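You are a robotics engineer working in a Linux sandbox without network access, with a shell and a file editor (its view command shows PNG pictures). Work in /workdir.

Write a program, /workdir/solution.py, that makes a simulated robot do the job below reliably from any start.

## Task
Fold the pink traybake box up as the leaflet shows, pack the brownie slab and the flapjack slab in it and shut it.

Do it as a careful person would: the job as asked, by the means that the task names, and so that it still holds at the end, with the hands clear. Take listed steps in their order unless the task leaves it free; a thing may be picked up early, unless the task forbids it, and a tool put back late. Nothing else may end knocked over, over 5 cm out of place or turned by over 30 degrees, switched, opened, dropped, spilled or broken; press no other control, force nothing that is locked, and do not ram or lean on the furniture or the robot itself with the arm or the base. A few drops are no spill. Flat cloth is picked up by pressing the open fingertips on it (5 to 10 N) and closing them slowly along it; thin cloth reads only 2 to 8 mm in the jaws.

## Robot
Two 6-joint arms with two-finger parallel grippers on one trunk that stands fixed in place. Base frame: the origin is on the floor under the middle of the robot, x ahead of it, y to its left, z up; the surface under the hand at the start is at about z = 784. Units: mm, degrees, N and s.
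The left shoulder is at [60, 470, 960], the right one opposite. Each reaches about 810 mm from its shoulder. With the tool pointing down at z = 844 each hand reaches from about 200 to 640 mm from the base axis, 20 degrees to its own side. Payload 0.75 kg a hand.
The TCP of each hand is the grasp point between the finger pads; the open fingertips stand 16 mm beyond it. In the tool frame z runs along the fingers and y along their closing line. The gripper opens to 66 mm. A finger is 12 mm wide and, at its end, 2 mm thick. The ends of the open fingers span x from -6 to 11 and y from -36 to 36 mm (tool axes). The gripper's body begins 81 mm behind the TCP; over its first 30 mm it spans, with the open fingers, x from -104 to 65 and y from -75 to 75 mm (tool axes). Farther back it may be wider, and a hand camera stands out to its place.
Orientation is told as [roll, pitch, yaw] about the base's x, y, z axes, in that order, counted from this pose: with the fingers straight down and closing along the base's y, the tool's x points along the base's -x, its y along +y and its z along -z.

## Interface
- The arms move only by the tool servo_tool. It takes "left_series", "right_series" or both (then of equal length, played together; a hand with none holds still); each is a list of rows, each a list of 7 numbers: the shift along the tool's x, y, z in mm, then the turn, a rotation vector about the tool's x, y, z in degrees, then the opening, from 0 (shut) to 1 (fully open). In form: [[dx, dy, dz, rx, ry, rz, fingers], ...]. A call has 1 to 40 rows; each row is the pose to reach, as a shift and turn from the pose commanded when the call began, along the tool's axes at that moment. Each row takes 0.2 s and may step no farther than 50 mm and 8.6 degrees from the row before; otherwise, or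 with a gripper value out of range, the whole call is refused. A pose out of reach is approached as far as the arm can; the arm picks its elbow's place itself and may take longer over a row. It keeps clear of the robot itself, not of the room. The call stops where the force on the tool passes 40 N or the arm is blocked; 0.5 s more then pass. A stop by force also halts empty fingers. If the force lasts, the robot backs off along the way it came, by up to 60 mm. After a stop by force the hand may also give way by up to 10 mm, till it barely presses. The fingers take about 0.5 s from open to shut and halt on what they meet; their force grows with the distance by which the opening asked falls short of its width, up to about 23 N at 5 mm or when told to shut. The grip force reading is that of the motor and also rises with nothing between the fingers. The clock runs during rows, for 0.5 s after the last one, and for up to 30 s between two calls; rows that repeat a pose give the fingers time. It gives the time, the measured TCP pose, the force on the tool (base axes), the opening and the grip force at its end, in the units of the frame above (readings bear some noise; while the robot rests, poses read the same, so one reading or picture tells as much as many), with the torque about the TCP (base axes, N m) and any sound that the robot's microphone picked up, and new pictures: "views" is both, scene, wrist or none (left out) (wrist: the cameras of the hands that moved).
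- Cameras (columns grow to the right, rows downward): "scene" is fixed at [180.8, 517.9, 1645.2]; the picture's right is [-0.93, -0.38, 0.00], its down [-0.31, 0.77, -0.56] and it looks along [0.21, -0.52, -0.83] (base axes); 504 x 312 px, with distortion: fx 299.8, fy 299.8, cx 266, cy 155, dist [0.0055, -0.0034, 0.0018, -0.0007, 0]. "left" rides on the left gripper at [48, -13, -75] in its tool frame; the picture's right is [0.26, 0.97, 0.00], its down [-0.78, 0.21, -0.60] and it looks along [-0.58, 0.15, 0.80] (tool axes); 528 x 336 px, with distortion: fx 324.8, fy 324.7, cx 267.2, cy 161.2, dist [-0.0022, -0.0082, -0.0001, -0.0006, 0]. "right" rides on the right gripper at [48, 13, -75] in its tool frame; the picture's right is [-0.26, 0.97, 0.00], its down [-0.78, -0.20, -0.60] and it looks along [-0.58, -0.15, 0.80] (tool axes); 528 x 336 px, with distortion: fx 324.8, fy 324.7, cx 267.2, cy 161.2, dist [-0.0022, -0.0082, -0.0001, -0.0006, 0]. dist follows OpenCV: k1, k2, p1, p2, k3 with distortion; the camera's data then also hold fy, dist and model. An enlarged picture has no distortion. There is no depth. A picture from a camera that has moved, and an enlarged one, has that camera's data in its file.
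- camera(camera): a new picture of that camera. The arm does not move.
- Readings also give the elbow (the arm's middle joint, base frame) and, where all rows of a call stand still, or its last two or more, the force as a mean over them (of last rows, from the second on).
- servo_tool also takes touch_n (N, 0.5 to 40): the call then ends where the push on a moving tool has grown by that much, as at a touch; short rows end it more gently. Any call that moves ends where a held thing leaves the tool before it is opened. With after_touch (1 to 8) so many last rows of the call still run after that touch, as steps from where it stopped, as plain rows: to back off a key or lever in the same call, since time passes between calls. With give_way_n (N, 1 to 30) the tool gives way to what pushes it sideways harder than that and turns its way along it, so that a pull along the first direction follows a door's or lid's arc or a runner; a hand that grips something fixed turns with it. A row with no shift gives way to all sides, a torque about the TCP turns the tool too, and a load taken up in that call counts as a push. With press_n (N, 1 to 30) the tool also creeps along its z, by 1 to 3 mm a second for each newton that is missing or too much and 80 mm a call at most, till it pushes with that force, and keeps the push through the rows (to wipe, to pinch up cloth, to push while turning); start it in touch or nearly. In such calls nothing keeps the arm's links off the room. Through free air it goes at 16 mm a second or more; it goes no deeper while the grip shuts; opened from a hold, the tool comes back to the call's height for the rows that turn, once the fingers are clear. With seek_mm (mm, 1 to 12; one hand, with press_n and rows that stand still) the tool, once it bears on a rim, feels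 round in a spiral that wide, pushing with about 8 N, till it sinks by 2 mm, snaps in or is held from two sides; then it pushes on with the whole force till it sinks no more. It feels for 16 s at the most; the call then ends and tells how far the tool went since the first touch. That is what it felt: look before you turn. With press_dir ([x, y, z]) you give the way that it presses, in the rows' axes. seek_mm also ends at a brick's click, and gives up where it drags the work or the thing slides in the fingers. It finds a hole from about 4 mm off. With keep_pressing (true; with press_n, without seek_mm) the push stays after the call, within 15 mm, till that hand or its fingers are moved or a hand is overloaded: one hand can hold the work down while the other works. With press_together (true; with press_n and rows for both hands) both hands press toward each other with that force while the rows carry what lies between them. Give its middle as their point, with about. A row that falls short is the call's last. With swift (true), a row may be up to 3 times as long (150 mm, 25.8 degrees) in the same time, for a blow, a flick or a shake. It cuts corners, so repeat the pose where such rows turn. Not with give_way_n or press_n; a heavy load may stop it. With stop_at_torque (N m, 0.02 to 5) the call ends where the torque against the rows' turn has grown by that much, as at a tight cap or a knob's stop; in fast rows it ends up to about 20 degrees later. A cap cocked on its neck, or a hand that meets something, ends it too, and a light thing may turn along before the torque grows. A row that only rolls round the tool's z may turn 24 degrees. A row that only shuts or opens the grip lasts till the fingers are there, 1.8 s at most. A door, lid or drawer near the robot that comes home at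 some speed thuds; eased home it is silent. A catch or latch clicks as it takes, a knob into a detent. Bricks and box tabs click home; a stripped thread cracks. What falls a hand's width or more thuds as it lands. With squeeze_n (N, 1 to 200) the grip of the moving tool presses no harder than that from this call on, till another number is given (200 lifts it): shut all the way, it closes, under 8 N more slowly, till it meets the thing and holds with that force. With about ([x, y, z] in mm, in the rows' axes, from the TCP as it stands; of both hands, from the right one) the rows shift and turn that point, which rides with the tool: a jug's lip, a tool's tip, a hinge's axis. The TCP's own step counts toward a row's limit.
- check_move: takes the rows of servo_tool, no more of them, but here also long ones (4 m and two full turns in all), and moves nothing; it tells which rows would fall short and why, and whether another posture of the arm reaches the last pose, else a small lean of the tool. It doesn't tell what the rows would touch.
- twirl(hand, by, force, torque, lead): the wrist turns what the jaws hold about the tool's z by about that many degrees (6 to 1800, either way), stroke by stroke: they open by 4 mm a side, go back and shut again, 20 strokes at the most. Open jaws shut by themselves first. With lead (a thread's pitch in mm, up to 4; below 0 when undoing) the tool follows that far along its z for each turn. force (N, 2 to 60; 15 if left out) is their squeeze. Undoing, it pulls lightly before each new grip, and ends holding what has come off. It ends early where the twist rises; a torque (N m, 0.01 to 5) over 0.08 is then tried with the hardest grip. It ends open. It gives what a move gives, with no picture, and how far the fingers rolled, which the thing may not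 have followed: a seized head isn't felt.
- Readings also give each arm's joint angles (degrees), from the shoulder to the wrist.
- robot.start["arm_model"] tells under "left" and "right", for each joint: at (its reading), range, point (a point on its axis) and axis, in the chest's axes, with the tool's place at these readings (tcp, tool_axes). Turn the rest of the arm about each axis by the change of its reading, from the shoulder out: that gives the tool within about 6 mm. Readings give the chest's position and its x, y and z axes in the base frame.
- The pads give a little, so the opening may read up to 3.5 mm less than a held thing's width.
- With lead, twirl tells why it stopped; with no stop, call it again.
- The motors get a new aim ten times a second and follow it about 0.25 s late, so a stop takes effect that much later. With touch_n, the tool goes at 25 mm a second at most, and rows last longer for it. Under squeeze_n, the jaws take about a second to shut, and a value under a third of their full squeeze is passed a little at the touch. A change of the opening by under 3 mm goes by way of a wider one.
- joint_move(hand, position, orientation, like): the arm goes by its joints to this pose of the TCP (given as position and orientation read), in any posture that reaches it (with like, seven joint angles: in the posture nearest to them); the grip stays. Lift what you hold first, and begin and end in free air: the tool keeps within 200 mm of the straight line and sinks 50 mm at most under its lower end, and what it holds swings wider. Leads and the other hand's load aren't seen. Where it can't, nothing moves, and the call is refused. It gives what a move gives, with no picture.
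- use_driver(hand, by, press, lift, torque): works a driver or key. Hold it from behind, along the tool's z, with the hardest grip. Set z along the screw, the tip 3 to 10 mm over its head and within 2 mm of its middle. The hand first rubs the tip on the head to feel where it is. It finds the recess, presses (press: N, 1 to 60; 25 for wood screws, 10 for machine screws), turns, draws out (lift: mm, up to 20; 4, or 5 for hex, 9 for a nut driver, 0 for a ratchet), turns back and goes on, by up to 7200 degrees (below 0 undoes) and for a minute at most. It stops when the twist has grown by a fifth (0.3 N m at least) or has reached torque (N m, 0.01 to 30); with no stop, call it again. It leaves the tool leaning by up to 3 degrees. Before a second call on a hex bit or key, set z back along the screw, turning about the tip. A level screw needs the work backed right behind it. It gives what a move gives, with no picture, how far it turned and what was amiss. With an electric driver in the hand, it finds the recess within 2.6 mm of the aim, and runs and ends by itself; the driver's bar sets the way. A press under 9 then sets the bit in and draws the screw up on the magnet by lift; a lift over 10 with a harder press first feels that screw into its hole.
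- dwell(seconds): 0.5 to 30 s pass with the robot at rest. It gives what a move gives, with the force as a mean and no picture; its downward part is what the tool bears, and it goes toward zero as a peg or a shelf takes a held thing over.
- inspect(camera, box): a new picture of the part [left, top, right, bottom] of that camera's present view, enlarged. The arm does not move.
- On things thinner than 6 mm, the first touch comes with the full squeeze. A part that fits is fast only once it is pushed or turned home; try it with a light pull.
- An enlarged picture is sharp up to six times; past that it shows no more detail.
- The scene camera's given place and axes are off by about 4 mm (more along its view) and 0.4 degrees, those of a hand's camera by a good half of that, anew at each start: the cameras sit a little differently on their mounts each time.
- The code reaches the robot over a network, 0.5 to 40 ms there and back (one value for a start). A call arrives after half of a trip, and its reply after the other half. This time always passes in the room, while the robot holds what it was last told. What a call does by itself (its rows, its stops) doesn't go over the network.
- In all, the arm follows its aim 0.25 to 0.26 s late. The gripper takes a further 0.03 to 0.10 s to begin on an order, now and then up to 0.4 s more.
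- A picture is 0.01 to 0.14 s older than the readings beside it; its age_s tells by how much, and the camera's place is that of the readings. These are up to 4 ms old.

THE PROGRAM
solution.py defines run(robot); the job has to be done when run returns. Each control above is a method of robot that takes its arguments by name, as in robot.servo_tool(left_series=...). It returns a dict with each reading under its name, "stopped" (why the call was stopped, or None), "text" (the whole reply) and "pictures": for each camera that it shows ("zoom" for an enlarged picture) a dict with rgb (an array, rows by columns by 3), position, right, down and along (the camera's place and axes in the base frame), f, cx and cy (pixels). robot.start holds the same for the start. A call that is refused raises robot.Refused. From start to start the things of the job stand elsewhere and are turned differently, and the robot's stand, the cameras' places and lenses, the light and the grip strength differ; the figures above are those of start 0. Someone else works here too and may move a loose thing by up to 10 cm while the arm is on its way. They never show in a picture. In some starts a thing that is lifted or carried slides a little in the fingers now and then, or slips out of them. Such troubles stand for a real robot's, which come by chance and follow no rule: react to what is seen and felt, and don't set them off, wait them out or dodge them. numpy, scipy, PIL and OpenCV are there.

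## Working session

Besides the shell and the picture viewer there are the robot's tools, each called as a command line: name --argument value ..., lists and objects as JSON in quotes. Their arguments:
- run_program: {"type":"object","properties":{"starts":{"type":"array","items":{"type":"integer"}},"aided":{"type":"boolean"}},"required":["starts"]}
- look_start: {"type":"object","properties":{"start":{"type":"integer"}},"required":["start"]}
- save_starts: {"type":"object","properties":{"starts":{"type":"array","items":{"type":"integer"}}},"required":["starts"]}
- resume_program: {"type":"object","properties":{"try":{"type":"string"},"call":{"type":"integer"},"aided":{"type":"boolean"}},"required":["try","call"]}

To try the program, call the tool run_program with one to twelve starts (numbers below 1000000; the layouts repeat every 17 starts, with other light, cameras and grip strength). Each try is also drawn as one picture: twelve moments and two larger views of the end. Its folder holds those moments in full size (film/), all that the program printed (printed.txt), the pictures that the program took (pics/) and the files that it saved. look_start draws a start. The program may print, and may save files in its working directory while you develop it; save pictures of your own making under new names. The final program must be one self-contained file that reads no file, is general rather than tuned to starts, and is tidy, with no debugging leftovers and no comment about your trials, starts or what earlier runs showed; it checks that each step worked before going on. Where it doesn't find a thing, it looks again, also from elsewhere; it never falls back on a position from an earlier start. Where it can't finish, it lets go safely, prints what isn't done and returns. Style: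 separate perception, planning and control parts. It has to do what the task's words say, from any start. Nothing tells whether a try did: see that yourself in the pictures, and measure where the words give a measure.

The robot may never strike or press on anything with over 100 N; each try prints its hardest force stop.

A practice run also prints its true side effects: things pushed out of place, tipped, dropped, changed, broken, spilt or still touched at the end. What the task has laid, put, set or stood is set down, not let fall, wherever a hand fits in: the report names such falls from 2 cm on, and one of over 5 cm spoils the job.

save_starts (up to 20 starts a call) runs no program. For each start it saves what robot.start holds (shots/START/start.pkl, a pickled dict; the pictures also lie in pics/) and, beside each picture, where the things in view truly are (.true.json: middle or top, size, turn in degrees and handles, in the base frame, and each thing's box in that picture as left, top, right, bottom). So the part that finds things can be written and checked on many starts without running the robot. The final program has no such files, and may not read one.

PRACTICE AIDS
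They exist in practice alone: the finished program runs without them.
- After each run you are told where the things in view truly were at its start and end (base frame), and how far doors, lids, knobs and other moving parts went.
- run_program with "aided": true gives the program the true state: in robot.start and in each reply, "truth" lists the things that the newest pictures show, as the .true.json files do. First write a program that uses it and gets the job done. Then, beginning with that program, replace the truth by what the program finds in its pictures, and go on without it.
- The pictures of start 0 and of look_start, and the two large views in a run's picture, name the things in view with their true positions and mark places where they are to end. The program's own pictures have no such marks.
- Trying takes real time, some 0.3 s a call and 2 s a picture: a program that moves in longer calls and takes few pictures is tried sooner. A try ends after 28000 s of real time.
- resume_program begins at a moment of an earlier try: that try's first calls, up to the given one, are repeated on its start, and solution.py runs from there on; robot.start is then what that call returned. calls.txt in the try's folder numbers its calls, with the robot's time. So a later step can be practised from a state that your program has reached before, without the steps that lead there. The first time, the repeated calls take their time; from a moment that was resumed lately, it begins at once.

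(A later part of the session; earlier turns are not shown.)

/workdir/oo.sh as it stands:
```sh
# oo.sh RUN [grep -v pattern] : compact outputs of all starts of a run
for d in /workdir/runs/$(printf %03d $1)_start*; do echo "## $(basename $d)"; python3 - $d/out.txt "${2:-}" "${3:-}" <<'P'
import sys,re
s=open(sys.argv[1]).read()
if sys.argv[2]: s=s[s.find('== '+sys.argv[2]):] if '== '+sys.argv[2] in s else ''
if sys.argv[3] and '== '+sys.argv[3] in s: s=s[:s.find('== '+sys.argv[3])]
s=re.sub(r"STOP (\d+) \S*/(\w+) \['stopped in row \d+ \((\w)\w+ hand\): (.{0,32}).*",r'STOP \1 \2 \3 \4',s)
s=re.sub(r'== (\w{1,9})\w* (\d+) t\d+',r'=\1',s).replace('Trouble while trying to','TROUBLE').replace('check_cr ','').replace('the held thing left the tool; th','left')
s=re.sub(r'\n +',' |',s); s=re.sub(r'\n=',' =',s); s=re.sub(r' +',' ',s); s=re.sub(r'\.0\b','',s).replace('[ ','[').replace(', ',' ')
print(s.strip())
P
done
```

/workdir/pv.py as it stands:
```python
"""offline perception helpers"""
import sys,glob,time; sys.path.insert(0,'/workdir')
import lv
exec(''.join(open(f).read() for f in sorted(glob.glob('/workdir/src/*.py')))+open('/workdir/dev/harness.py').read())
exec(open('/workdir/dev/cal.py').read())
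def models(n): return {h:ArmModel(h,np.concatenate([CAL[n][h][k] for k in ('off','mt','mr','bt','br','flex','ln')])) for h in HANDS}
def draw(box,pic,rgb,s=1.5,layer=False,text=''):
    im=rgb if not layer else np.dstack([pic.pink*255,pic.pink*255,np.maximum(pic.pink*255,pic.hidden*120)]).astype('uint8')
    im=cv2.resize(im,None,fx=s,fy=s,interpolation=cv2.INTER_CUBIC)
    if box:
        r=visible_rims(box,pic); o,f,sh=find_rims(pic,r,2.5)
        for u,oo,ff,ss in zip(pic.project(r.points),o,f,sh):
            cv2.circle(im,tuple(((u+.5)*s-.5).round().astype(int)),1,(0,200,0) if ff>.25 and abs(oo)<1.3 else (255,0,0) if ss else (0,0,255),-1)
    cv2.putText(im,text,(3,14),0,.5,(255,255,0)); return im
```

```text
truly, parts that move: pink traybake box left front ear turns from 90 (shut) to 0 (open) degrees: -0 at the start, -27.7 to 144.5 on the way, 89.6 at the end; pink traybake box left back ear turns from 90 (shut) to 0 (open) degrees: 0 at the start, -27.6 to 146.3 on the way, 89.5 at the end; pink traybake box left side turns from 90 (shut) to 0 (open) degrees: -0 at the start, -0 to 146.3 on the way, 89.6 at the end; pink traybake box back wall turns from 90 (shut) to 0 (open) degrees: -0 at the start, -0.2 to 90.4 on the way, 88 at the end; pink traybake box left lid wing turns from 90 (shut) to 0 (open) degrees: 0 at the start, 0 to 161.7 on the way, 96.4 at the end; pink traybake box inner wall turns from 90 (shut) to 0 (open) degrees: -0 at the start, -0 to 109.7 on the way, 88.3 at the end; pink traybake box wall top turns from 90 (shut) to 0 (open) degrees: -0 at the start, -0 to 98 on the way, 91 at the end; pink traybake box lid turns from 90 (shut) to 0 (open) degrees: 0 at the start, -2.6 to 93.9 on the way, 93.9 at the end

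start 81: the program ran to its end; ended at 1230 s after 658 calls; force stops 0; side effects: none; picture: runs/061_start81/film.png
truly, at the start (base frame, mm): pink traybake box middle [423.0, 193.0, 785.0], turned -2.0 degrees; brownie slab middle [308.0, -47.0, 793.0], turned 98.0 degrees; pink traybake box inside top [423.0, 195.0, 787.0], turned -2.0 degrees; flapjack slab middle [595.0, -38.0, 793.0], turned -132.0 degrees; pink traybake box left back ear middle [315.0, 299.0, 785.0], turned to 0.0 degrees (shut 90.0, open 0.0); pink traybake box back wall middle [426.0, 299.0, 785.0], turned to -0.0 degrees (shut 90.0, open 0.0); pink traybake box left lid wing middle [330.0, 407.0, 785.0], turned to 0.0 degrees (shut 90.0, open 0.0); pink traybake box lid middle [429.0, 400.0, 785.0], turned to 0.0 degrees (shut 90.0, open 0.0); pink traybake box left side middle [312.0, 196.0, 785.0], turned to -0.0 degrees (shut 90.0, open 0.0); pink traybake box right back ear middle [537.0, 292.0, 785.0], turned to 0.0 degrees (shut 90.0, open 0.0); pink traybake box right lid wing middle [529.0, 401.0, 785.0], turned to 0.0 degrees (shut 90.0, open 0.0); pink traybake box lid flap middle [432.0, 496.0, 785.0], turned to 0.0 degrees (shut 90.0, open 0.0); pink traybake box right side middle [534.0, 190.0, 785.0], turned to -0.0 degrees (shut 90.0, open 0.0); pink traybake box left front ear middle [309.0, 94.0, 785.0], turned to -0.0 degrees (shut 90.0, open 0.0); pink traybake box front wall middle [420.0, 87.0, 785.0], turned to -0.0 degrees (shut 90.0, open 0.0); pink traybake box wall top middle [419.0, 54.0, 785.0], turned to -0.0 degrees (shut 90.0, open 0.0)
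truly, at the end (base frame, mm): pink traybake box wall top middle [411.0, -111.0, 844.0], turned to 91.5 degrees (shut 90.0, open 0.0); pink traybake box front wall middle [411.0, -115.0, 815.0], turned to 89.5 degrees (shut 90.0, open 0.0); pink traybake box inner wall middle [411.0, -107.0, 815.0], turned to 87.8 degrees (shut 90.0, open 0.0); pink traybake box lid flap middle [411.0, -103.0, 813.0], turned to 85.3 degrees (shut 90.0, open 0.0); pink traybake box back wall middle [413.0, 40.0, 815.0], turned to 88.0 degrees (shut 90.0, open 0.0); pink traybake box lid middle [412.0, -31.0, 841.0], turned to 94.5 degrees (shut 90.0, open 0.0); pink traybake box left side middle [330.0, -37.0, 815.0], turned to 89.7 degrees (shut 90.0, open 0.0); pink traybake box left lid wing middle [336.0, -32.0, 818.0], turned to 94.0 degrees (shut 90.0, open 0.0)
truly, parts that move: pink traybake box left back ear turns from 90 (shut) to 0 (open) degrees: 0 at the start, -33.2 to 145.5 on the way, 89.5 at the end; pink traybake box back wall turns from 90 (shut) to 0 (open) degrees: -0 at the start, -0.2 to 90.4 on the way, 88 at the end; pink traybake box left lid wing turns from 90 (shut) to 0 (open) degrees: 0 at the start, 0 to 158.6 on the way, 94 at the end; pink traybake box lid turns from 90 (shut) to 0 (open) degrees: 0 at the start, -2.6 to 94.5 on the way, 94.5 at the end; pink traybake box left side turns from 90 (shut) to 0 (open) degrees: -0 at the start, -0 to 148.2 on the way, 89.7 at the end; pink traybake box right back ear turns from 90 (shut) to 0 (open) degrees: 0 at the start, -25.6 to 145 on the way, 89.5 at the end; pink traybake box right lid wing turns from 90 (shut) to 0 (open) degrees: 0 at the start, 0 to 156 on the way, 92.7 at the end; pink traybake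 box lid flap turns from 90 (shut) to 0 (open) degrees: 0 at the start, 0 to 113.5 on the way, 85.3 at the end

start 82: the program ran to its end; ended at 1167 s after 604 calls; force stops 0; side effects: none; picture: runs/061_start82/film.png
truly, at the start (base frame, mm): pink traybake box middle [383.0, 103.0, 785.0], turned -12.0 degrees; brownie slab middle [419.0, -192.0, 793.0], turned 17.0 degrees; pink traybake box inside top [383.0, 104.0, 787.0], turned -12.0 degrees; flapjack slab middle [585.0, -175.0, 793.0], turned 48.0 degrees; pink traybake box left side middle [274.0, 126.0, 785.0], turned to -0.0 degrees (shut 90.0, open 0.0); pink traybake box left back ear middle [296.0, 227.0, 785.0], turned to 0.0 degrees (shut 90.0, open 0.0); pink traybake box back wall middle [405.0, 206.0, 785.0], turned to -0.0 degrees (shut 90.0, open 0.0); pink traybake box left front ear middle [252.0, 26.0, 785.0], turned to -0.0 degrees (shut 90.0, open 0.0); pink traybake box front wall middle [360.0, -1.0, 785.0], turned to -0.0 degrees (shut 90.0, open 0.0); pink traybake box wall top middle [353.0, -33.0, 785.0], turned to -0.0 degrees (shut 90.0, open 0.0); pink traybake box right side middle [491.0, 79.0, 785.0], turned to -0.0 degrees (shut 90.0, open 0.0); pink traybake box right back ear middle [513.0, 179.0, 785.0], turned to 0.0 degrees (shut 90.0, open 0.0); pink traybake box left lid wing middle [331.0, 330.0, 785.0], turned to 0.0 degrees (shut 90.0, open 0.0); pink traybake box lid middle [427.0, 305.0, 785.0], turned to 0.0 degrees (shut 90.0, open 0.0); pink traybake box inner wall middle [346.0, -65.0, 785.0], turned to -0.0 degrees (shut 90.0, open 0.0); pink traybake box right front ear middle [469.0, -22.0, 785.0], turned to -0.0 degrees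 (shut 90.0, open 0.0)
truly, at the end (base frame, mm): pink traybake box middle [404.0, -35.0, 785.0], turned 0.0 degrees; bundled apron middle [418.0, 752.0, 844.0], turned -82.0 degrees; pink traybake box wall top middle [404.0, -108.0, 844.0], turned to 90.9 degrees (shut 90.0, open 0.0); pink traybake box front wall middle [404.0, -112.0, 815.0], turned to 89.5 degrees (shut 90.0, open 0.0); pink traybake box inner wall middle [404.0, -105.0, 815.0], turned to 88.4 degrees (shut 90.0, open 0.0); pink traybake box lid flap middle [404.0, -100.0, 815.0], turned to 86.3 degrees (shut 90.0, open 0.0); bundled apron middle [420.0, 765.0, 806.0], turned -90.0 degrees; pink traybake box back wall middle [404.0, 43.0, 815.0], turned to 88.0 degrees (shut 90.0, open 0.0); pink traybake box lid middle [404.0, -28.0, 842.0], turned to 93.5 degrees (shut 90.0, open 0.0); pink traybake box left side middle [322.0, -35.0, 815.0], turned to 89.5 degrees (shut 90.0, open 0.0)
truly, parts that move: pink traybake box left side turns from 90 (shut) to 0 (open) degrees: -0 at the start, -0 to 147.1 on the way, 89.5 at the end; pink traybake box left back ear turns from 90 (shut) to 0 (open) degrees: 0 at the start, -28 to 144.9 on the way, 89.5 at the end; pink traybake box back wall turns from 90 (shut) to 0 (open) degrees: -0 at the start, -0.3 to 90.4 on the way, 88 at the end; pink traybake box left front ear turns from 90 (shut) to 0 (open) degrees: -0 at the start, -28.1 to 146.4 on the way, 89.6 at the end; pink traybake box front wall turns from 90 (shut) to 0 (open) degrees: -0 at the start, -0.2 to 90.4 on the way, 89.5 at the end; pink traybake box wall top turns from 90 (shut) to 0 (open) degrees: -0 at the start, -0 to 97.2 on the way, 90.9 at the end; pink traybake box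 right side turns from 90 (shut) to 0 (open) degrees: -0 at the start, -0 to 147.1 on the way, 89.5 at the end; pink traybake box right back ear turns from 90 (shut) to 0 (open) degrees: 0 at the start, -28.3 to 145.1 on the way, 89.5 at the end

start 83: the program ran to its end; ended at 1111 s after 566 calls; force stops 0; side effects: none; picture: runs/061_start83/film.png
truly, at the start (base frame, mm): pink traybake box middle [439.0, 98.0, 785.0], turned -8.0 degrees; brownie slab middle [360.0, -165.0, 793.0], turned 13.0 degrees; pink traybake box inside top [439.0, 100.0, 787.0], turned -8.0 degrees; flapjack slab middle [609.0, -148.0, 793.0], turned -152.0 degrees; pink traybake box left back ear middle [343.0, 215.0, 785.0], turned to 0.0 degrees (shut 90.0, open 0.0); pink traybake box back wall middle [453.0, 203.0, 785.0], turned to -0.0 degrees (shut 90.0, open 0.0); pink traybake box left side middle [329.0, 113.0, 785.0], turned to -0.0 degrees (shut 90.0, open 0.0); pink traybake box left lid wing middle [369.0, 320.0, 785.0], turned to 0.0 degrees (shut 90.0, open 0.0); pink traybake box lid middle [467.0, 303.0, 785.0], turned to 0.0 degrees (shut 90.0, open 0.0); pink traybake box left front ear middle [315.0, 11.0, 785.0], turned to -0.0 degrees (shut 90.0, open 0.0); pink traybake box right back ear middle [563.0, 184.0, 785.0], turned to 0.0 degrees (shut 90.0, open 0.0); pink traybake box front wall middle [424.0, -7.0, 785.0], turned to -0.0 degrees (shut 90.0, open 0.0); pink traybake box right side middle [549.0, 83.0, 785.0], turned to -0.0 degrees (shut 90.0, open 0.0); pink traybake box wall top middle [420.0, -40.0, 785.0], turned to -0.0 degrees (shut 90.0, open 0.0); pink traybake box right lid wing middle [566.0, 293.0,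 785.0], turned to 0.0 degrees (shut 90.0, open 0.0); pink traybake box lid flap middle [480.0, 399.0, 785.0], turned to 0.0 degrees (shut 90.0, open 0.0)
truly, at the end (base frame, mm): pink traybake box middle [407.0, -35.0, 785.0], turned -1.0 degrees; pink traybake box wall top middle [405.0, -109.0, 844.0], turned to 90.2 degrees (shut 90.0, open 0.0); pink traybake box left front ear middle [353.0, -108.0, 815.0], turned to 89.6 degrees (shut 90.0, open 0.0); pink traybake box front wall middle [405.0, -112.0, 815.0], turned to 89.5 degrees (shut 90.0, open 0.0); pink traybake box inner wall middle [406.0, -105.0, 815.0], turned to 89.1 degrees (shut 90.0, open 0.0); pink traybake box lid flap middle [406.0, -101.0, 816.0], turned to 86.6 degrees (shut 90.0, open 0.0); pink traybake box left back ear middle [356.0, 39.0, 815.0], turned to 89.5 degrees (shut 90.0, open 0.0); pink traybake box back wall middle [409.0, 42.0, 815.0], turned to 87.9 degrees (shut 90.0, open 0.0); pink traybake box lid middle [407.0, -28.0, 842.0], turned to 93.3 degrees (shut 90.0, open 0.0)
truly, parts that move: pink traybake box left back ear turns from 90 (shut) to 0 (open) degrees: 0 at the start, -30.8 to 145.6 on the way, 89.5 at the end; pink traybake box back wall turns from 90 (shut) to 0 (open) degrees: -0 at the start, -0.1 to 90.4 on the way, 87.9 at the end; pink traybake box left side turns from 90 (shut) to 0 (open) degrees: -0 at the start, -0 to 147.7 on the way, 89.5 at the end; pink traybake box left lid wing turns from 90 (shut) to 0 (open) degrees: 0 at the start, 0 to 158.9 on the way, 94.6 at the end; pink traybake box lid turns from 90 (shut) to 0 (open) degrees: 0 at the start, -2.6 to 93.3 on the way, 93.3 at the end; pink traybake box left front ear turns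 from 90 (shut) to 0 (open) degrees: -0 at the start, -30.9 to 145.5 on the way, 89.6 at the end; pink traybake box right back ear turns from 90 (shut) to 0 (open) degrees: 0 at the start, -30 to 146.5 on the way, 89.5 at the end; pink traybake box front wall turns from 90 (shut) to 0 (open) degrees: -0 at the start, -0.2 to 90.4 on the way, 89.5 at the end

start 68: the program ran to its end; ended at 1126 s after 580 calls; force stops 0; side effects: none; picture: runs/061_start68/film.png
truly, at the start (base frame, mm): pink traybake box middle [486.0, 55.0, 785.0], turned 19.0 degrees; brownie slab middle [382.0, -228.0, 793.0], turned 172.0 degrees; pink traybake box inside top [486.0, 57.0, 787.0], turned 19.0 degrees; flapjack slab middle [531.0, -239.0, 793.0], turned -131.0 degrees; pink traybake box left back ear middle [348.0, 115.0, 785.0], turned to 0.0 degrees (shut 90.0, open 0.0); pink traybake box left lid wing middle [323.0, 221.0, 785.0], turned to 0.0 degrees (shut 90.0, open 0.0); pink traybake box back wall middle [451.0, 155.0, 785.0], turned to -0.0 degrees (shut 90.0, open 0.0); pink traybake box left side middle [381.0, 18.0, 785.0], turned to -0.0 degrees (shut 90.0, open 0.0); pink traybake box lid middle [418.0, 251.0, 785.0], turned to 0.0 degrees (shut 90.0, open 0.0); pink traybake box lid flap middle [386.0, 341.0, 785.0], turned to 0.0 degrees (shut 90.0, open 0.0); pink traybake box left front ear middle [416.0, -79.0, 785.0], turned to -0.0 degrees (shut 90.0, open 0.0); pink traybake box right back ear middle [557.0, 189.0, 785.0], turned to 0.0 degrees (shut 90.0, open 0.0); pink traybake box right lid wing middle [510.0, 287.0, 785.0], turned to 0.0 degrees (shut 90.0, open 0.0); pink traybake box inner wall middle [543.0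, -107.0, 785.0], turned to -0.0 degrees (shut 90.0, open 0.0); pink traybake box front wall middle [522.0, -45.0, 785.0], turned to -0.0 degrees (shut 90.0, open 0.0); pink traybake box right side middle [591.0, 92.0, 785.0], turned to -0.0 degrees (shut 90.0, open 0.0)
truly, at the end (base frame, mm): pink traybake box middle [410.0, -31.0, 785.0], turned 0.0 degrees; bundled apron middle [468.0, 702.0, 844.0], turned -82.0 degrees; bundled apron middle [470.0, 715.0, 806.0], turned -90.0 degrees; pink traybake box wall top middle [410.0, -104.0, 844.0], turned to 92.1 degrees (shut 90.0, open 0.0); pink traybake box front wall middle [410.0, -108.0, 815.0], turned to 89.5 degrees (shut 90.0, open 0.0); pink traybake box inner wall middle [410.0, -101.0, 815.0], turned to 87.2 degrees (shut 90.0, open 0.0); pink traybake box lid flap middle [410.0, -96.0, 813.0], turned to 85.4 degrees (shut 90.0, open 0.0); pink traybake box back wall middle [410.0, 47.0, 815.0], turned to 88.0 degrees (shut 90.0, open 0.0); pink traybake box lid middle [410.0, -24.0, 841.0], turned to 94.4 degrees (shut 90.0, open 0.0)
truly, parts that move: pink traybake box left back ear turns from 90 (shut) to 0 (open) degrees: 0 at the start, -27.9 to 145.6 on the way, 89.5 at the end; pink traybake box left lid wing turns from 90 (shut) to 0 (open) degrees: 0 at the start, 0 to 157.3 on the way, 93.7 at the end; pink traybake box back wall turns from 90 (shut) to 0 (open) degrees: -0 at the start, -0.6 to 90.4 on the way, 88 at the end; pink traybake box left side turns from 90 (shut) to 0 (open) degrees: -0 at the start, -0 to 146.5 on the way, 89.7 at the end; pink traybake box lid turns from 90 (shut) to 0 (open) degrees: 0 at the start, -2.6 to 94.4 on the way, 94.4 at the end; pink traybake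 box lid flap turns from 90 (shut) to 0 (open) degrees: 0 at the start, 0 to 113.7 on the way, 85.4 at the end; pink traybake box left front ear turns from 90 (shut) to 0 (open) degrees: -0 at the start, -27.9 to 145.4 on the way, 89.6 at the end; pink traybake box right back ear turns from 90 (shut) to 0 (open) degrees: 0 at the start, -27.9 to 144.9 on the way, 89.5 at the end

start 71: the program ran to its end; ended at 1105 s after 564 calls; force stops 0; side effects: none; picture: runs/061_start71/film.png
truly, at the start (base frame, mm): pink traybake box middle [488.0, 165.0, 785.0], turned 7.0 degrees; brownie slab middle [420.0, -198.0, 793.0], turned -69.0 degrees; pink traybake box inside top [488.0, 167.0, 787.0], turned 7.0 degrees; flapjack slab middle [669.0, -210.0, 793.0], turned -129.0 degrees; pink traybake box left back ear middle [365.0, 253.0, 785.0], turned to 0.0 degrees (shut 90.0, open 0.0); pink traybake box left side middle [378.0, 151.0, 785.0], turned to -0.0 degrees (shut 90.0, open 0.0); pink traybake box back wall middle [475.0, 271.0, 785.0], turned to -0.0 degrees (shut 90.0, open 0.0); pink traybake box left front ear middle [391.0, 50.0, 785.0], turned to -0.0 degrees (shut 90.0, open 0.0); pink traybake box left lid wing middle [364.0, 362.0, 785.0], turned to 0.0 degrees (shut 90.0, open 0.0); pink traybake box lid middle [463.0, 371.0, 785.0], turned to 0.0 degrees (shut 90.0, open 0.0); pink traybake box front wall middle [502.0, 60.0, 785.0], turned to -0.0 degrees (shut 90.0, open 0.0); pink traybake box wall top middle [506.0, 27.0, 785.0], turned to -0.0 degrees (shut 90.0, open 0.0); pink traybake box right back ear middle [586.0, 281.0, 785.0], turned to 0.0 degrees (shut 90.0, open 0.0); pink traybake box right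 side middle [599.0, 179.0, 785.0], turned to -0.0 degrees (shut 90.0, open 0.0); pink traybake box inner wall middle [510.0, -5.0, 785.0], turned to 0.0 degrees (shut 90.0, open 0.0); pink traybake box right lid wing middle [561.0, 387.0, 785.0], turned to 0.0 degrees (shut 90.0, open 0.0)
truly, at the end (base frame, mm): bundled apron middle [468.0, 702.0, 844.0], turned -82.0 degrees; bundled apron middle [470.0, 715.0, 806.0], turned -90.0 degrees; pink traybake box wall top middle [404.0, -109.0, 844.0], turned to 92.3 degrees (shut 90.0, open 0.0); pink traybake box front wall middle [404.0, -112.0, 815.0], turned to 89.5 degrees (shut 90.0, open 0.0); pink traybake box inner wall middle [404.0, -105.0, 815.0], turned to 87.0 degrees (shut 90.0, open 0.0); pink traybake box lid flap middle [404.0, -101.0, 813.0], turned to 85.3 degrees (shut 90.0, open 0.0); pink traybake box lid middle [404.0, -29.0, 841.0], turned to 94.5 degrees (shut 90.0, open 0.0); pink traybake box back wall middle [404.0, 42.0, 815.0], turned to 88.0 degrees (shut 90.0, open 0.0); pink traybake box left side middle [323.0, -36.0, 815.0], turned to 89.7 degrees (shut 90.0, open 0.0)
truly, parts that move: pink traybake box left back ear turns from 90 (shut) to 0 (open) degrees: 0 at the start, -26.2 to 146.7 on the way, 89.5 at the end; pink traybake box left side turns from 90 (shut) to 0 (open) degrees: -0 at the start, -0 to 145.8 on the way, 89.7 at the end; pink traybake box back wall turns from 90 (shut) to 0 (open) degrees: -0 at the start, -0.5 to 90.4 on the way, 88 at the end; pink traybake box left front ear turns from 90 (shut) to 0 (open) degrees: -0 at the start, -26.2 to 145.5 on the way, 89.6 at the end; pink traybake box left lid wing turns from 90 (shut) to 0 (open) degrees: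 0 at the start, 0 to 158.9 on the way, 94.2 at the end; pink traybake box lid turns from 90 (shut) to 0 (open) degrees: 0 at the start, -2.6 to 94.5 on the way, 94.5 at the end; pink traybake box front wall turns from 90 (shut) to 0 (open) degrees: -0 at the start, -0.2 to 90.4 on the way, 89.5 at the end; pink traybake box wall top turns from 90 (shut) to 0 (open) degrees: -0 at the start, -0 to 96.8 on the way, 92.3 at the end

start 79: the program ran to its end; ended at 1117 s after 580 calls; force stops 0; side effects: none; picture: runs/061_start79/film.png
truly, at the start (base frame, mm): pink traybake box middle [455.0, 19.0, 785.0], turned -4.0 degrees; brownie slab middle [311.0, -239.0, 793.0], turned 87.0 degrees; pink traybake box inside top [455.0, 21.0, 787.0], turned -4.0 degrees; flapjack slab middle [487.0, -265.0, 793.0], turned -16.0 degrees; pink traybake box left back ear middle [352.0, 130.0, 785.0], turned to 0.0 degrees (shut 90.0, open 0.0); pink traybake box left side middle [344.0, 28.0, 785.0], turned to -0.0 degrees (shut 90.0, open 0.0); pink traybake box back wall middle [463.0, 125.0, 785.0], turned to -0.0 degrees (shut 90.0, open 0.0); pink traybake box left lid wing middle [372.0, 237.0, 785.0], turned to 0.0 degrees (shut 90.0, open 0.0); pink traybake box left front ear middle [336.0, -75.0, 785.0], turned to -0.0 degrees (shut 90.0, open 0.0); pink traybake box lid middle [471.0, 226.0, 785.0], turned to 0.0 degrees (shut 90.0, open 0.0); pink traybake box front wall middle [447.0, -87.0, 785.0], turned to -0.0 degrees (shut 90.0, open 0.0); pink traybake box inner wall middle [442.0, -152.0, 785.0], turned to 0.0 degrees (shut 90.0, open 0.0); pink traybake box right back ear middle [574.0, 113.0, 785.0], turned to 0.0 degrees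 (shut 90.0, open 0.0); pink traybake box wall top middle [444.0, -120.0, 785.0], turned to -0.0 degrees (shut 90.0, open 0.0); pink traybake box right side middle [566.0, 10.0, 785.0], turned to -0.0 degrees (shut 90.0, open 0.0); pink traybake box right lid wing middle [571.0, 221.0, 785.0], turned to 0.0 degrees (shut 90.0, open 0.0)
truly, at the end (base frame, mm): pink traybake box middle [409.0, -35.0, 785.0], turned -1.0 degrees; bundled apron middle [368.0, 653.0, 844.0], turned -82.0 degrees; bundled apron middle [370.0, 665.0, 806.0], turned -90.0 degrees; pink traybake box wall top middle [408.0, -108.0, 844.0], turned to 91.7 degrees (shut 90.0, open 0.0); pink traybake box front wall middle [408.0, -112.0, 815.0], turned to 89.5 degrees (shut 90.0, open 0.0); pink traybake box inner wall middle [408.0, -104.0, 815.0], turned to 87.6 degrees (shut 90.0, open 0.0); pink traybake box lid flap middle [408.0, -100.0, 813.0], turned to 85.3 degrees (shut 90.0, open 0.0); pink traybake box back wall middle [410.0, 43.0, 815.0], turned to 88.0 degrees (shut 90.0, open 0.0); pink traybake box lid middle [409.0, -28.0, 841.0], turned to 94.5 degrees (shut 90.0, open 0.0); pink traybake box left side middle [327.0, -34.0, 815.0], turned to 89.7 degrees (shut 90.0, open 0.0)
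truly, parts that move: pink traybake box left back ear turns from 90 (shut) to 0 (open) degrees: 0 at the start, -27.9 to 145.6 on the way, 89.5 at the end; pink traybake box left side turns from 90 (shut) to 0 (open) degrees: -0 at the start, -0 to 146.8 on the way, 89.7 at the end; pink traybake box back wall turns from 90 (shut) to 0 (open) degrees: -0 at the start, -0.4 to 90.4 on the way, 88 at the end; pink traybake box left lid wing turns from 90 (shut) to 0 (open) degrees: 0 at the start, 0 to 161.1 on the way, 95.9 at the end; pink traybake box left front ear turns from 90 (shut) to 0 (open) degrees: -0 at the start, -27.9 to 141.6 on the way, 89.6 at the end; pink traybake box lid turns from 90 (shut) to 0 (open) degrees: 0 at the start, -2.6 to 94.5 on the way, 94.5 at the end; pink traybake box front wall turns from 90 (shut) to 0 (open) degrees: -0 at the start, -0.2 to 90.4 on the way, 89.5 at the end; pink traybake box inner wall turns from 90 (shut) to 0 (open) degrees: 0 at the start, 0 to 107.6 on the way, 87.6 at the end
```

```bash
cd /workdir && ./oo.sh 61 2>&1 | grep -A1 -E "start73|start74" | cut -c1-6000
```

```text
## 061_start73
=survey |cal 8+7/16 (385 41 -20.3) [1.1 -2.4 -0.4] |75 survey b (102 -230 -68.5) ERR[1.1 29.3 0. 10.6] tilt 0 |75 survey f (229 -146 -35.4) ERR[-8.9 14.6 0. -3.3] tilt 0 =square_up |79 hold (384 42 -20.3) |88 drag (394 175 -2.9) |cal 16+14/31 (395 174 -3) [2.4 -4.6 -0.4] =start_cre |180 pinch NS=12 |193 pinch FS=10 |208 pinch IW=11 =fold_side |229 NS=88 NFE=-14 NBE=-14 |239 FS=86 FFE=-11 FBE=-11 =fold_ears |249 FS=77 FBE=86 |261 NS=82 NBE=86 |281 NS=77 NFE=84 |300 FS=73 FFE=87 =right_sid |317 right_si NS=88 FS=87 =raise_fro |332 raise_fr FR=50 IW=13 =lock_fron |336 drag (396 91 -1) FR=46 |338 drag (396 71 -0.9) |STOP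 347 roll_front r left |STOP 349 roll_front r left |STOP 351 roll_front r left |357 roll_fro r [-17 -74 5] err [-9 -1 -15] w10 |361 look_at_ FR=52 WT=36(+54~3) IW=70(+20~4) |365 look_at_ WT=36(+13~4) IW=70(-13~4) |378 roll_fro r [-18 -72 5] err [-10 0 -15] w9 |382 look_at_ (401 80 0.2) FR=52(+43~1) |389 look_at_ FR=47(+40~1) =pack |394 pack_sla b none |397 pack_sla b (-4 -317 80.4) ERR[-0.9 3.3 0. 0. ] tilt 0 |407 set_down NBE=85(-5~2) |411 carry b (-25 4 -1.2) |419 sight_sl b (-27 -0 0) |422 set_down FR=51 |427 pack_sla f (153 -268 -52.6) ERR[-2.4 2.8 0. -0.1] tilt 0 |433 sight_sl f (155 -269 -52.6) ERR[-0.6 2.5 0. -0.1] tilt 0 |442 carry f (29 5 0.5) |450 sight_sl f (26 2 -1.8) =fold_lid_ |459 grip_wal NBE=85(-7~2) |460 grip_wal r [0 -65 62] err [4 8 28] w31 |461 grip_wal r [1 -61 65] err [5 12 31] w0
--
## 061_start74
=survey |cal 3+6/16 (371 134 -9.8) [1.5 1.3 0.2] |cal 4+12/25 (371 134 -9.8) [1.8 1.2 0.3] |cal 4+17/32 (371 134 -9.8) [1.5 1. 0.3]
```

```bash
cd /workdir && ./oo.sh 61 lock_front fold_lid_panels 2>&1 | cut -c1-900
```

```text
## 061_start68
=lock_fron |336 drag (397 81 0.1) FR=46 |STOP 346 roll_front r left |348 roll_fro r [-4 -68 33] err [4 1 13] w17 |349 roll_fro r [-5 -68 33] err [3 4 13] w16 |SOUND 353 click click |357 look_at_ FR=90 WT=81(+9~4) IW=98(-8~4) NFE=90(-8~2) |365 look_at_ FR=90 WT=95(-5~4) IW=84(+6~4) =pack |370 pack_sla b none |373 pack_sla b (-28 -310 81.3) ERR[-0.2 4. 0. 0.1] tilt 0 |375 sight_sl b (-28 -310 81.3) ERR[-0.8 3.5 0. 0.1] tilt 0 |378 sight_sl b (-28 -310 81.3) ERR[-0.2 3.4 0. 0.1] tilt 0 |387 carry b (-27 4 -0.1) |395 sight_sl b (-27 2 0.7) |399 pack_sla f (120 -322 -41.2) ERR[-1.2 2.9 0. 0.6] tilt 0 |412 carry f (29 3 -0.5) |420 sight_sl f (28 2 0.1)
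## 061_start69
=lock_fron |339 drag (397 82 -0.6) FR=46 |STOP 348 roll_front r left |SOUND 353 click click |357 look_at_ FR=90 WT=83(+7~4) IW=96(-6~4) NFE=90(-6~4) FFE=90(-3~4) |365 look_at_ FR=90 WT=95(-5~3) IW=85(+5~3) =pack |370 pack_sla b none |375 sight_sl b (-19 -216 71.1) ERR[0.4 4.3 0. -1.3] tilt 0 |378 sight_sl b (-19 -216 71.7) ERR[0.1 3.7 0. -0.7] tilt 0 |387 carry b (-26 2 -2) |395 sight_sl b (-26 1 0.1) |415 carry f (28 3 -1.7) |423 sight_sl f (27 3 0.6)
## 061_start71
=lock_fron |322 drag (396 74 0.3) FR=45 |STOP 332 roll_front r left |SOUND 339 click click |343 look_at_ FR=90 WT=83(+7~4) IW=96(-6~4) NFE=90(-7~4) FFE=90(-6~1) |351 look_at_ FR=90 WT=95(-5~4) IW=84(+6~4) =pack |359 sight_sl b (17 -276 21.8) ERR[-1.5 2.5 0. 1.1] tilt 0 |370 carry b (-26 3 -0.7) |378 sight_sl b (-28 2 0.1) |384 sight_sl f (267 -287 -39) ERR[-1.3 2.8 0. 0.4] tilt 0 |395 carry f (28 2 -0.5) |403 sight_sl f (25 2 0.6)
## 061_start73
=lock_fron |336 drag (396 91 -1) FR=46 |338 drag (396 71 -0.9) |STOP 347 roll_front r left |STOP 349 roll_front r left |STOP 351 roll_front r left |357 roll_fro r [-17 -74 5] err [-9 -1 -15] w10 |361 look_at_ FR=52 WT=36(+54~3) IW=70(+20~4) |365 look_at_ WT=36(+13~4) IW=70(-13~4) |378 roll_fro r [-18 -72 5] err [-10 0 -15] w9 |382 look_at_ (401 80 0.2) FR=52(+43~1) |389 look_at_ FR=47(+40~1) =pack |394 pack_sla b none |397 pack_sla b (-4 -317 80.4) ERR[-0.9 3.3 0. 0. ] tilt 0 |407 set_down NBE=85(-5~2) |411 carry b (-25 4 -1.2) |419 sight_sl b (-27 -0 0) |422 set_down FR=51 |427 pack_sla f (153 -268 -52.6) ERR[-2.4 2.8 0. -0.1] tilt 0 |433 sight_sl f (155 -269 -52.6) ERR[-0.6 2.5 0. -0.1] tilt 0 |442 carry f (29 5 0.5) |450 sight_sl f (26 2 -1.8)
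## 061_start74

## 061_start76
=lock_fron |326 drag (401 123 1.6) FR=46(+12~1) |333 drag (396 78 0.4) ERR[2. 7.2 -0.1] NFE=84(-6~1) NBE=85(+5~1) |STOP 342 roll_front r left |STOP 344 roll_front r left |346 roll_fro r [-7 -67 33] err [1 2 13] w18 |347 roll_fro r [-7 -68 33] err [1 4 13] w18 |355 look_at_ FR=52 WT=56(+34~4) IW=47(+43~4) |359 look_at_ WT=56(-7~2) IW=47(+8~2) |STOP 366 roll_front r left |SOUND 373 click click |373 roll_fro r [-13 -76 5] err [-5 -3 -15] w10 |377 look_at_ (396 70 0.5) FR=90 WT=82(+8~4) IW=98(-8~4) NFE=90(-10~4) |385 look_at_ FR=90 WT=94(-4~4) IW=85(+5~4) =pack |390 pack_sla b none |407 carry b (-27 3 -1.3) ERR[-0. 1.9 2.9 -1.3] tilt 1 |415 sight_sl b (-28 -0 -0) |436 carry f (29 1 0.4) |444 sight_sl f (26 0 -0)
## 061_start77
=lock_fron |324 drag (397 92 0) ERR[1. 2.7 -0. ] FR=46 |331 drag (394 72 0) ERR[1.3 3.8 -0. ] |STOP 340 roll_front r left |STOP 342 roll_front r left |SOUND 346 click click |350 look_at_ FR=90 WT=79(+11~4) IW=100(-10~4) NS=89 NFE=90(-7~4) FFE=90(-4~4) |358 look_at_ ERR[1.1 3. 0. ] FR=90 WT=95(-5~4) IW=85(+5~4) =pack |363 pack_sla b none |380 carry b (-27 1 -1.3) |388 sight_sl b (-27 2 -0.6) |392 pack_sla f (222 -165 -47.4) ERR[0.5 3. 0. 0.1] tilt 0 |397 sight_sl f (221 -166 -47.4) ERR[0.1 2.6 0. 0.1] tilt 0 |409 carry f (26 6 1.6) ERR[-0.8 3.5 -0.2 1.3] tilt 1 |417 sight_sl f (26 -1 1.2)
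## 061_start79
=lock_fron |329 drag (397 84 -0.3) FR=46 |331 drag (397 71 -0.2) |STOP 340 roll_front r left |STOP 343 roll_front r left |353 look_at_ FR=90 WT=75(+15~4) IW=104(-14~4) NS=89 NFE=90(-8~4) FFE=90(-4~4) |SOUND 357 click click |361 look_at_ ERR[0.5 2.6 0. ] FR=90 WT=94(-4~4) IW=85(+5~4) =pack |366 pack_sla b none |369 pack_sla b (-89 -308 -2.5) ERR[-0.6 2.9 0. 0.1] tilt 0 |373 sight_sl b (-89 -307 -1.9) ERR[-0.6 4.1 0. 0.7] tilt 0 |376 sight_sl b (-89 -307 -1.9) ERR[-0.6 4.1 0. 0.7] tilt 0 |384 carry b (-27 2 -0.3) |392 sight_sl b (-29 1 1.3) |411 carry f (28 2 -0.5) |419 sight_sl f (27 1 -0)
## 061_start80
=lock_fron |329 drag (397 97 1.6) FR=46(+5~3) |340 roll_fro r [-3 -68 35] err [5 1 15] w17 |341 roll_fro r [-3 -68 35] err [5 4 15] w16 |342 roll_fro r [-3 -68 33] err [5 4 13] w18 |SOUND 345 click click |349 look_at_ FR=90 WT=80(+10~3) IW=99(-9~3) NS=90 NFE=90 FFE=90(-3~4) |356 look_at_ FR=90 WT=94(-4~3) IW=85(+5~3) =pack |360 pack_sla b (-82 -164 -66.4) ERR[-0.2 3.2 0. -0.9] tilt 0 |376 carry b (-28 2 -1.2) |384 sight_sl b (-29 2 0.1) |398 drag (398 70 -0.4) |419 carry f (28 8 -0.1) ERR[0.9 3.2 -0.6 0.1] tilt 0 |427 sight_sl f (25 -1 -0.5)
## 061_start81
=lock_fron |323 drag (396 133 1.2) FR=45 |325 drag (398 118 1.3) ERR[1.4 2.6 0.1] |STOP 335 roll_front r left |346 look_at_ FR=52 WT=54(+36~4) IW=55(+35~4) |350 look_at_ WT=54(-10~6) IW=55(+10~7) |STOP 357 roll_front r left |SOUND 361 click click |365 look_at_ FR=90 WT=84(+6~4) IW=95(-5~4) NFE=90(-6~4) |373 look_at_ FR=90 WT=94(-4~4) IW=85(+5~4) =pack |393 carry b (-26 3 -2.1) |401 sight_sl b (-26 2 -0) |415 drag (398 70 -0.5) |425 sight_sl f none
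TROUBLE pack the flapjack: the flapjack has been moved |438 pack FBE=85 |456 carry f (177 -89 -40) ERR[-0. 2.6 0.8 -0.7] tilt 0 |464 sight_sl f (180 -96 -40.8) |473 pack_sla f none |476 pack_sla f (178 -93 -40.7) ERR[-2. 3.9 0. -0.4] tilt 0 |479 sight_sl f (180 -94 -41.3) ERR[-0.3 2.9 0. -1. ] tilt 0 |490 carry f (29 5 -0.9) ERR[0.3 3.6 -1.6 -0.6] tilt 0 |498 sight_sl f (28 3 0)
## 061_start82
=lock_fron |338 drag (396 85 -0.4) FR=46(+4~0) |340 drag (397 71 -0.4) |351 roll_fro r [-5 -67 32] err [3 2 12] w18 |352 roll_fro r [-5 -68 32] err [3 5 12] w17 |360 look_at_ FR=52 WT=53(+37~4) IW=57(+33~4) |363 look_at_ WT=53(-5~5) IW=57(+5~5) |STOP 371 roll_front r left |SOUND 377 click click |381 look_at_ FR=90 WT=81(+9~4) IW=98(-8~4) NFE=90(-6~4) |389 look_at_ ERR[-0. 2.8 0.2] FR=90 WT=93(-3~4) IW=86(+4~4) =pack |394 pack_sla b none |397 pack_sla b (21 -262 -72.9) ERR[-0.1 2.7 0. 0.1] tilt 0 |399 sight_sl b (21 -261 106.5) ERR[-0.3 3.3 0. -0.5] tilt 0 |402 sight_sl b (21 -261 106.5) ERR[-0.4 3.9 0. -0.5] tilt 0 |412 carry b (-25 5 0.3) ERR[1. 4.3 5.6 0.3] tilt 0 |420 sight_sl b (-28 0 0.6) |424 pack_sla f (184 -242 -42.3) ERR[-1.4 3.1 0. -0.3] tilt 0 |426 sight_sl f (186 -242 -42.3) ERR[-0.1 2.7 0. -0.3] tilt 0 |429 sight_sl f (185 -242 -42.3) ERR[-0.5 3.1 0. -0.3] tilt 0 |437 carry 
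## 061_start83
=lock_fron |321 drag (395 75 -1) FR=45 |STOP 331 roll_front r left |SOUND 338 click click |342 look_at_ FR=90 WT=81(+9~4) IW=98(-8~4) NFE=90 |350 look_at_ FR=90 WT=92 IW=87(+3~4) =pack |358 sight_sl b (-35 -237 103.6) ERR[-0.9 2.5 0. -0.2] tilt 0 |361 sight_sl b (-35 -237 103.6) ERR[-0.9 2.5 0. -0.2] tilt 0 |371 carry b (-27 2 -0.6) ERR[0.6 2.1 2.6 -0.6] tilt 0 |379 sight_sl b (-29 -0 0) |383 pack_sla f (212 -212 -61.3) ERR[-3.2 5.7 0. -0.2] tilt 0 |399 carry f (24 -2 -2) ERR[-3.7 -3.8 3.6 -1.9] tilt 1 |407 sight_sl f (25 7 -0.6)
```

```bash
cd /workdir && cat runs/061_start74/out.txt; cat lv.py; cat G.py; cat lk.py; cat ar.py
```

```text
== survey 0 t0
  cal 3+6/16 (371 134 -9.8) [1.5 1.3 0.2]
  cal 4+12/25 (371 134 -9.8) [1.8 1.2 0.3]
  cal 4+17/32 (371 134 -9.8) [1.5 1.  0.3]
EXC Failure("couldn't calibrate the arms") [('survey', 1556), ('ensure', 1406)]
  200 peek (371 134 -9.8) 
"""lv.py RUN [from to] [-cN] [-sS] [-k cam] : montage of logged pictures -> pics/m.png"""
import sys,glob,pickle,cv2,numpy as np
def load(run):
    d=sorted(glob.glob('/workdir/runs/*'))[-1] if run=='last' else glob.glob('/workdir/runs/%03d_start%s'%(int(str(run).split('_')[0]),(str(run).split('_')+['*'])[1]))[0]
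    f=glob.glob(d+'/**/log.pkl',recursive=True)[0]
    return pickle.load(open(f,'rb'))
def tile(ims,cols,out='/workdir/pics/m.png'):
    H=max(i.shape[0] for i in ims);W=max(i.shape[1] for i in ims)
    cols=min(cols,len(ims)); rows=(len(ims)+cols-1)//cols
    o=np.zeros((H*rows,W*cols,3),np.uint8)
    for k,i in enumerate(ims): o[k//cols*H:k//cols*H+i.shape[0],k%cols*W:k%cols*W+i.shape[1]]=i
    cv2.imwrite(out,o[:,:,::-1])
if __name__=='__main__':
    o={x[1]:x[2:] for x in sys.argv[1:] if x.startswith('-')}; a=[x for x in sys.argv[1:] if not x.startswith('-')]
    L=load(a[0]); lo,hi=(int(a[1]),int(a[2])) if len(a)>2 else (0,1e9)
    ims=[]
    for e in L:
        for c,p in (e['r'].get('pictures') or {}).items():
            if lo<=e['n']<=hi and ('k' not in o or c in o['k'].split(',')) and ('t' not in o or any(t in e['tag'] for t in o['t'].split(','))):
                im=p['rgb']
                if 'r' in o and p['position'][2]<1300: im=im[::-1,::-1]
                im=(255*(im/255.)**float(o.get('g',0.8))).astype('uint8')
                s=float(o.get('s',1))
                im=cv2.resize(im,None,fx=s,fy=s,interpolation=cv2.INTER_AREA if s<1 else cv2.INTER_CUBIC)
                cv2.putText(im,'%d %s %s'%(e['n'],c,e['tag']),(3,14),0,0.5,(255,255,0),1); ims.append(im)
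    print(len(ims)); tile(ims,int(o.get('c',3)),'/workdir/pics/%s.png'%o.get('o','m'))
import glob
G={'__name__':'sol'}; exec(compile(''.join(open(f).read() for f in sorted(glob.glob('/workdir/src/*.py')))+open('/workdir/dev/harness.py').read(),'sol','exec'),G); globals().update({k:v for k,v in G.items() if k[:2]!='__'})
"""lk.py RUN N [N...] : redo a logged look offline and draw prior / result / truth"""
from pv import *
def looks(run):
    L=lv.load(run); out={}
    for i,e in enumerate(L):
        if 'look' in e:
            k=thaw(e['look'],None); n=len(k['frames']); datas=[next(iter(x['r']['pictures'].values())) for x in L[i-n+1:i+1]]
            k['datas']=datas; k['at']=e['at']; out[e['n']]=k
    return out
def pics(k): return [Picture(d,f,(1.5,0.05) if j==0 else (1.2,0.25)) for j,(d,f) in enumerate(zip(k['datas'],k['frames']))]
if __name__=='__main__':
    K=looks(sys.argv[1]); ims=[]
    for n in map(int,[a for a in sys.argv[2:] if a[0]!='-']):
        k=K[n]; P=pics(k); r=follow(k['box'],P,k['changed'])
        print(n,k['at'],k['changed'],r and (r.matched.sum(),r.shown.sum()))
        for c in CREASES:
            t=k['true'].angles[c] if k['true'] else 0
            if abs(t)>2 or abs(k['box'].angles[c])>2 or r and abs(r.box.angles[c])>2: print('   %s prior %.0f got %s true %.0f'%(short(c),k['box'].angles[c],r and round(r.box.angles[c]),t),end=';')
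        print()
        for d,p in zip(k['datas'],P):
            ims.append(draw(r.box if r and '-t' not in sys.argv else k['true'] or k['box'],p,d['rgb'],0.85,'-l' in sys.argv,str(n)))
    lv.tile(ims,3 if len(ims)!=4 else 2)
"""ar.py RUN FROM TO : arm log"""
import sys,lv,numpy as np
np.set_printoptions(precision=1,suppress=True,linewidth=200)
L=lv.load(sys.argv[1])
def f(v): return '('+' '.join('%.0f'%x for x in v)+')'
for e in L:
    if int(sys.argv[2])<=e['n']<=int(sys.argv[3]) and e['call'] not in('camera','inspect'):
        r=e['r']; o=' '.join('%s p%s e%s F%s'%(h[0],f(a['p']),f(a['e']),f(a['F'])) for h,a in e.get('arms',{}).items())
        hs=[h for h in('left','right') if h+'_series' in e['kw']]
        print(e['n'],'t%.0f'%r['clock'],e['at'].split('/')[-1],e['call'][:5] if not hs else '',o,*['w%.1f/%.0f g%.1f f%s'%(r[h+'_grip_width'],66*e['kw'][h+'_series'][-1][6],r[h+'_finger_force'],f(r[h+'_force'])) for h in hs],e['kw'].get('squeeze_n',''),(r['stopped'] or '')[:60])
```

```bash
cd /workdir && python3 lv.py 61_74 0 40 -c4 -s0.7
```

```text
9
```

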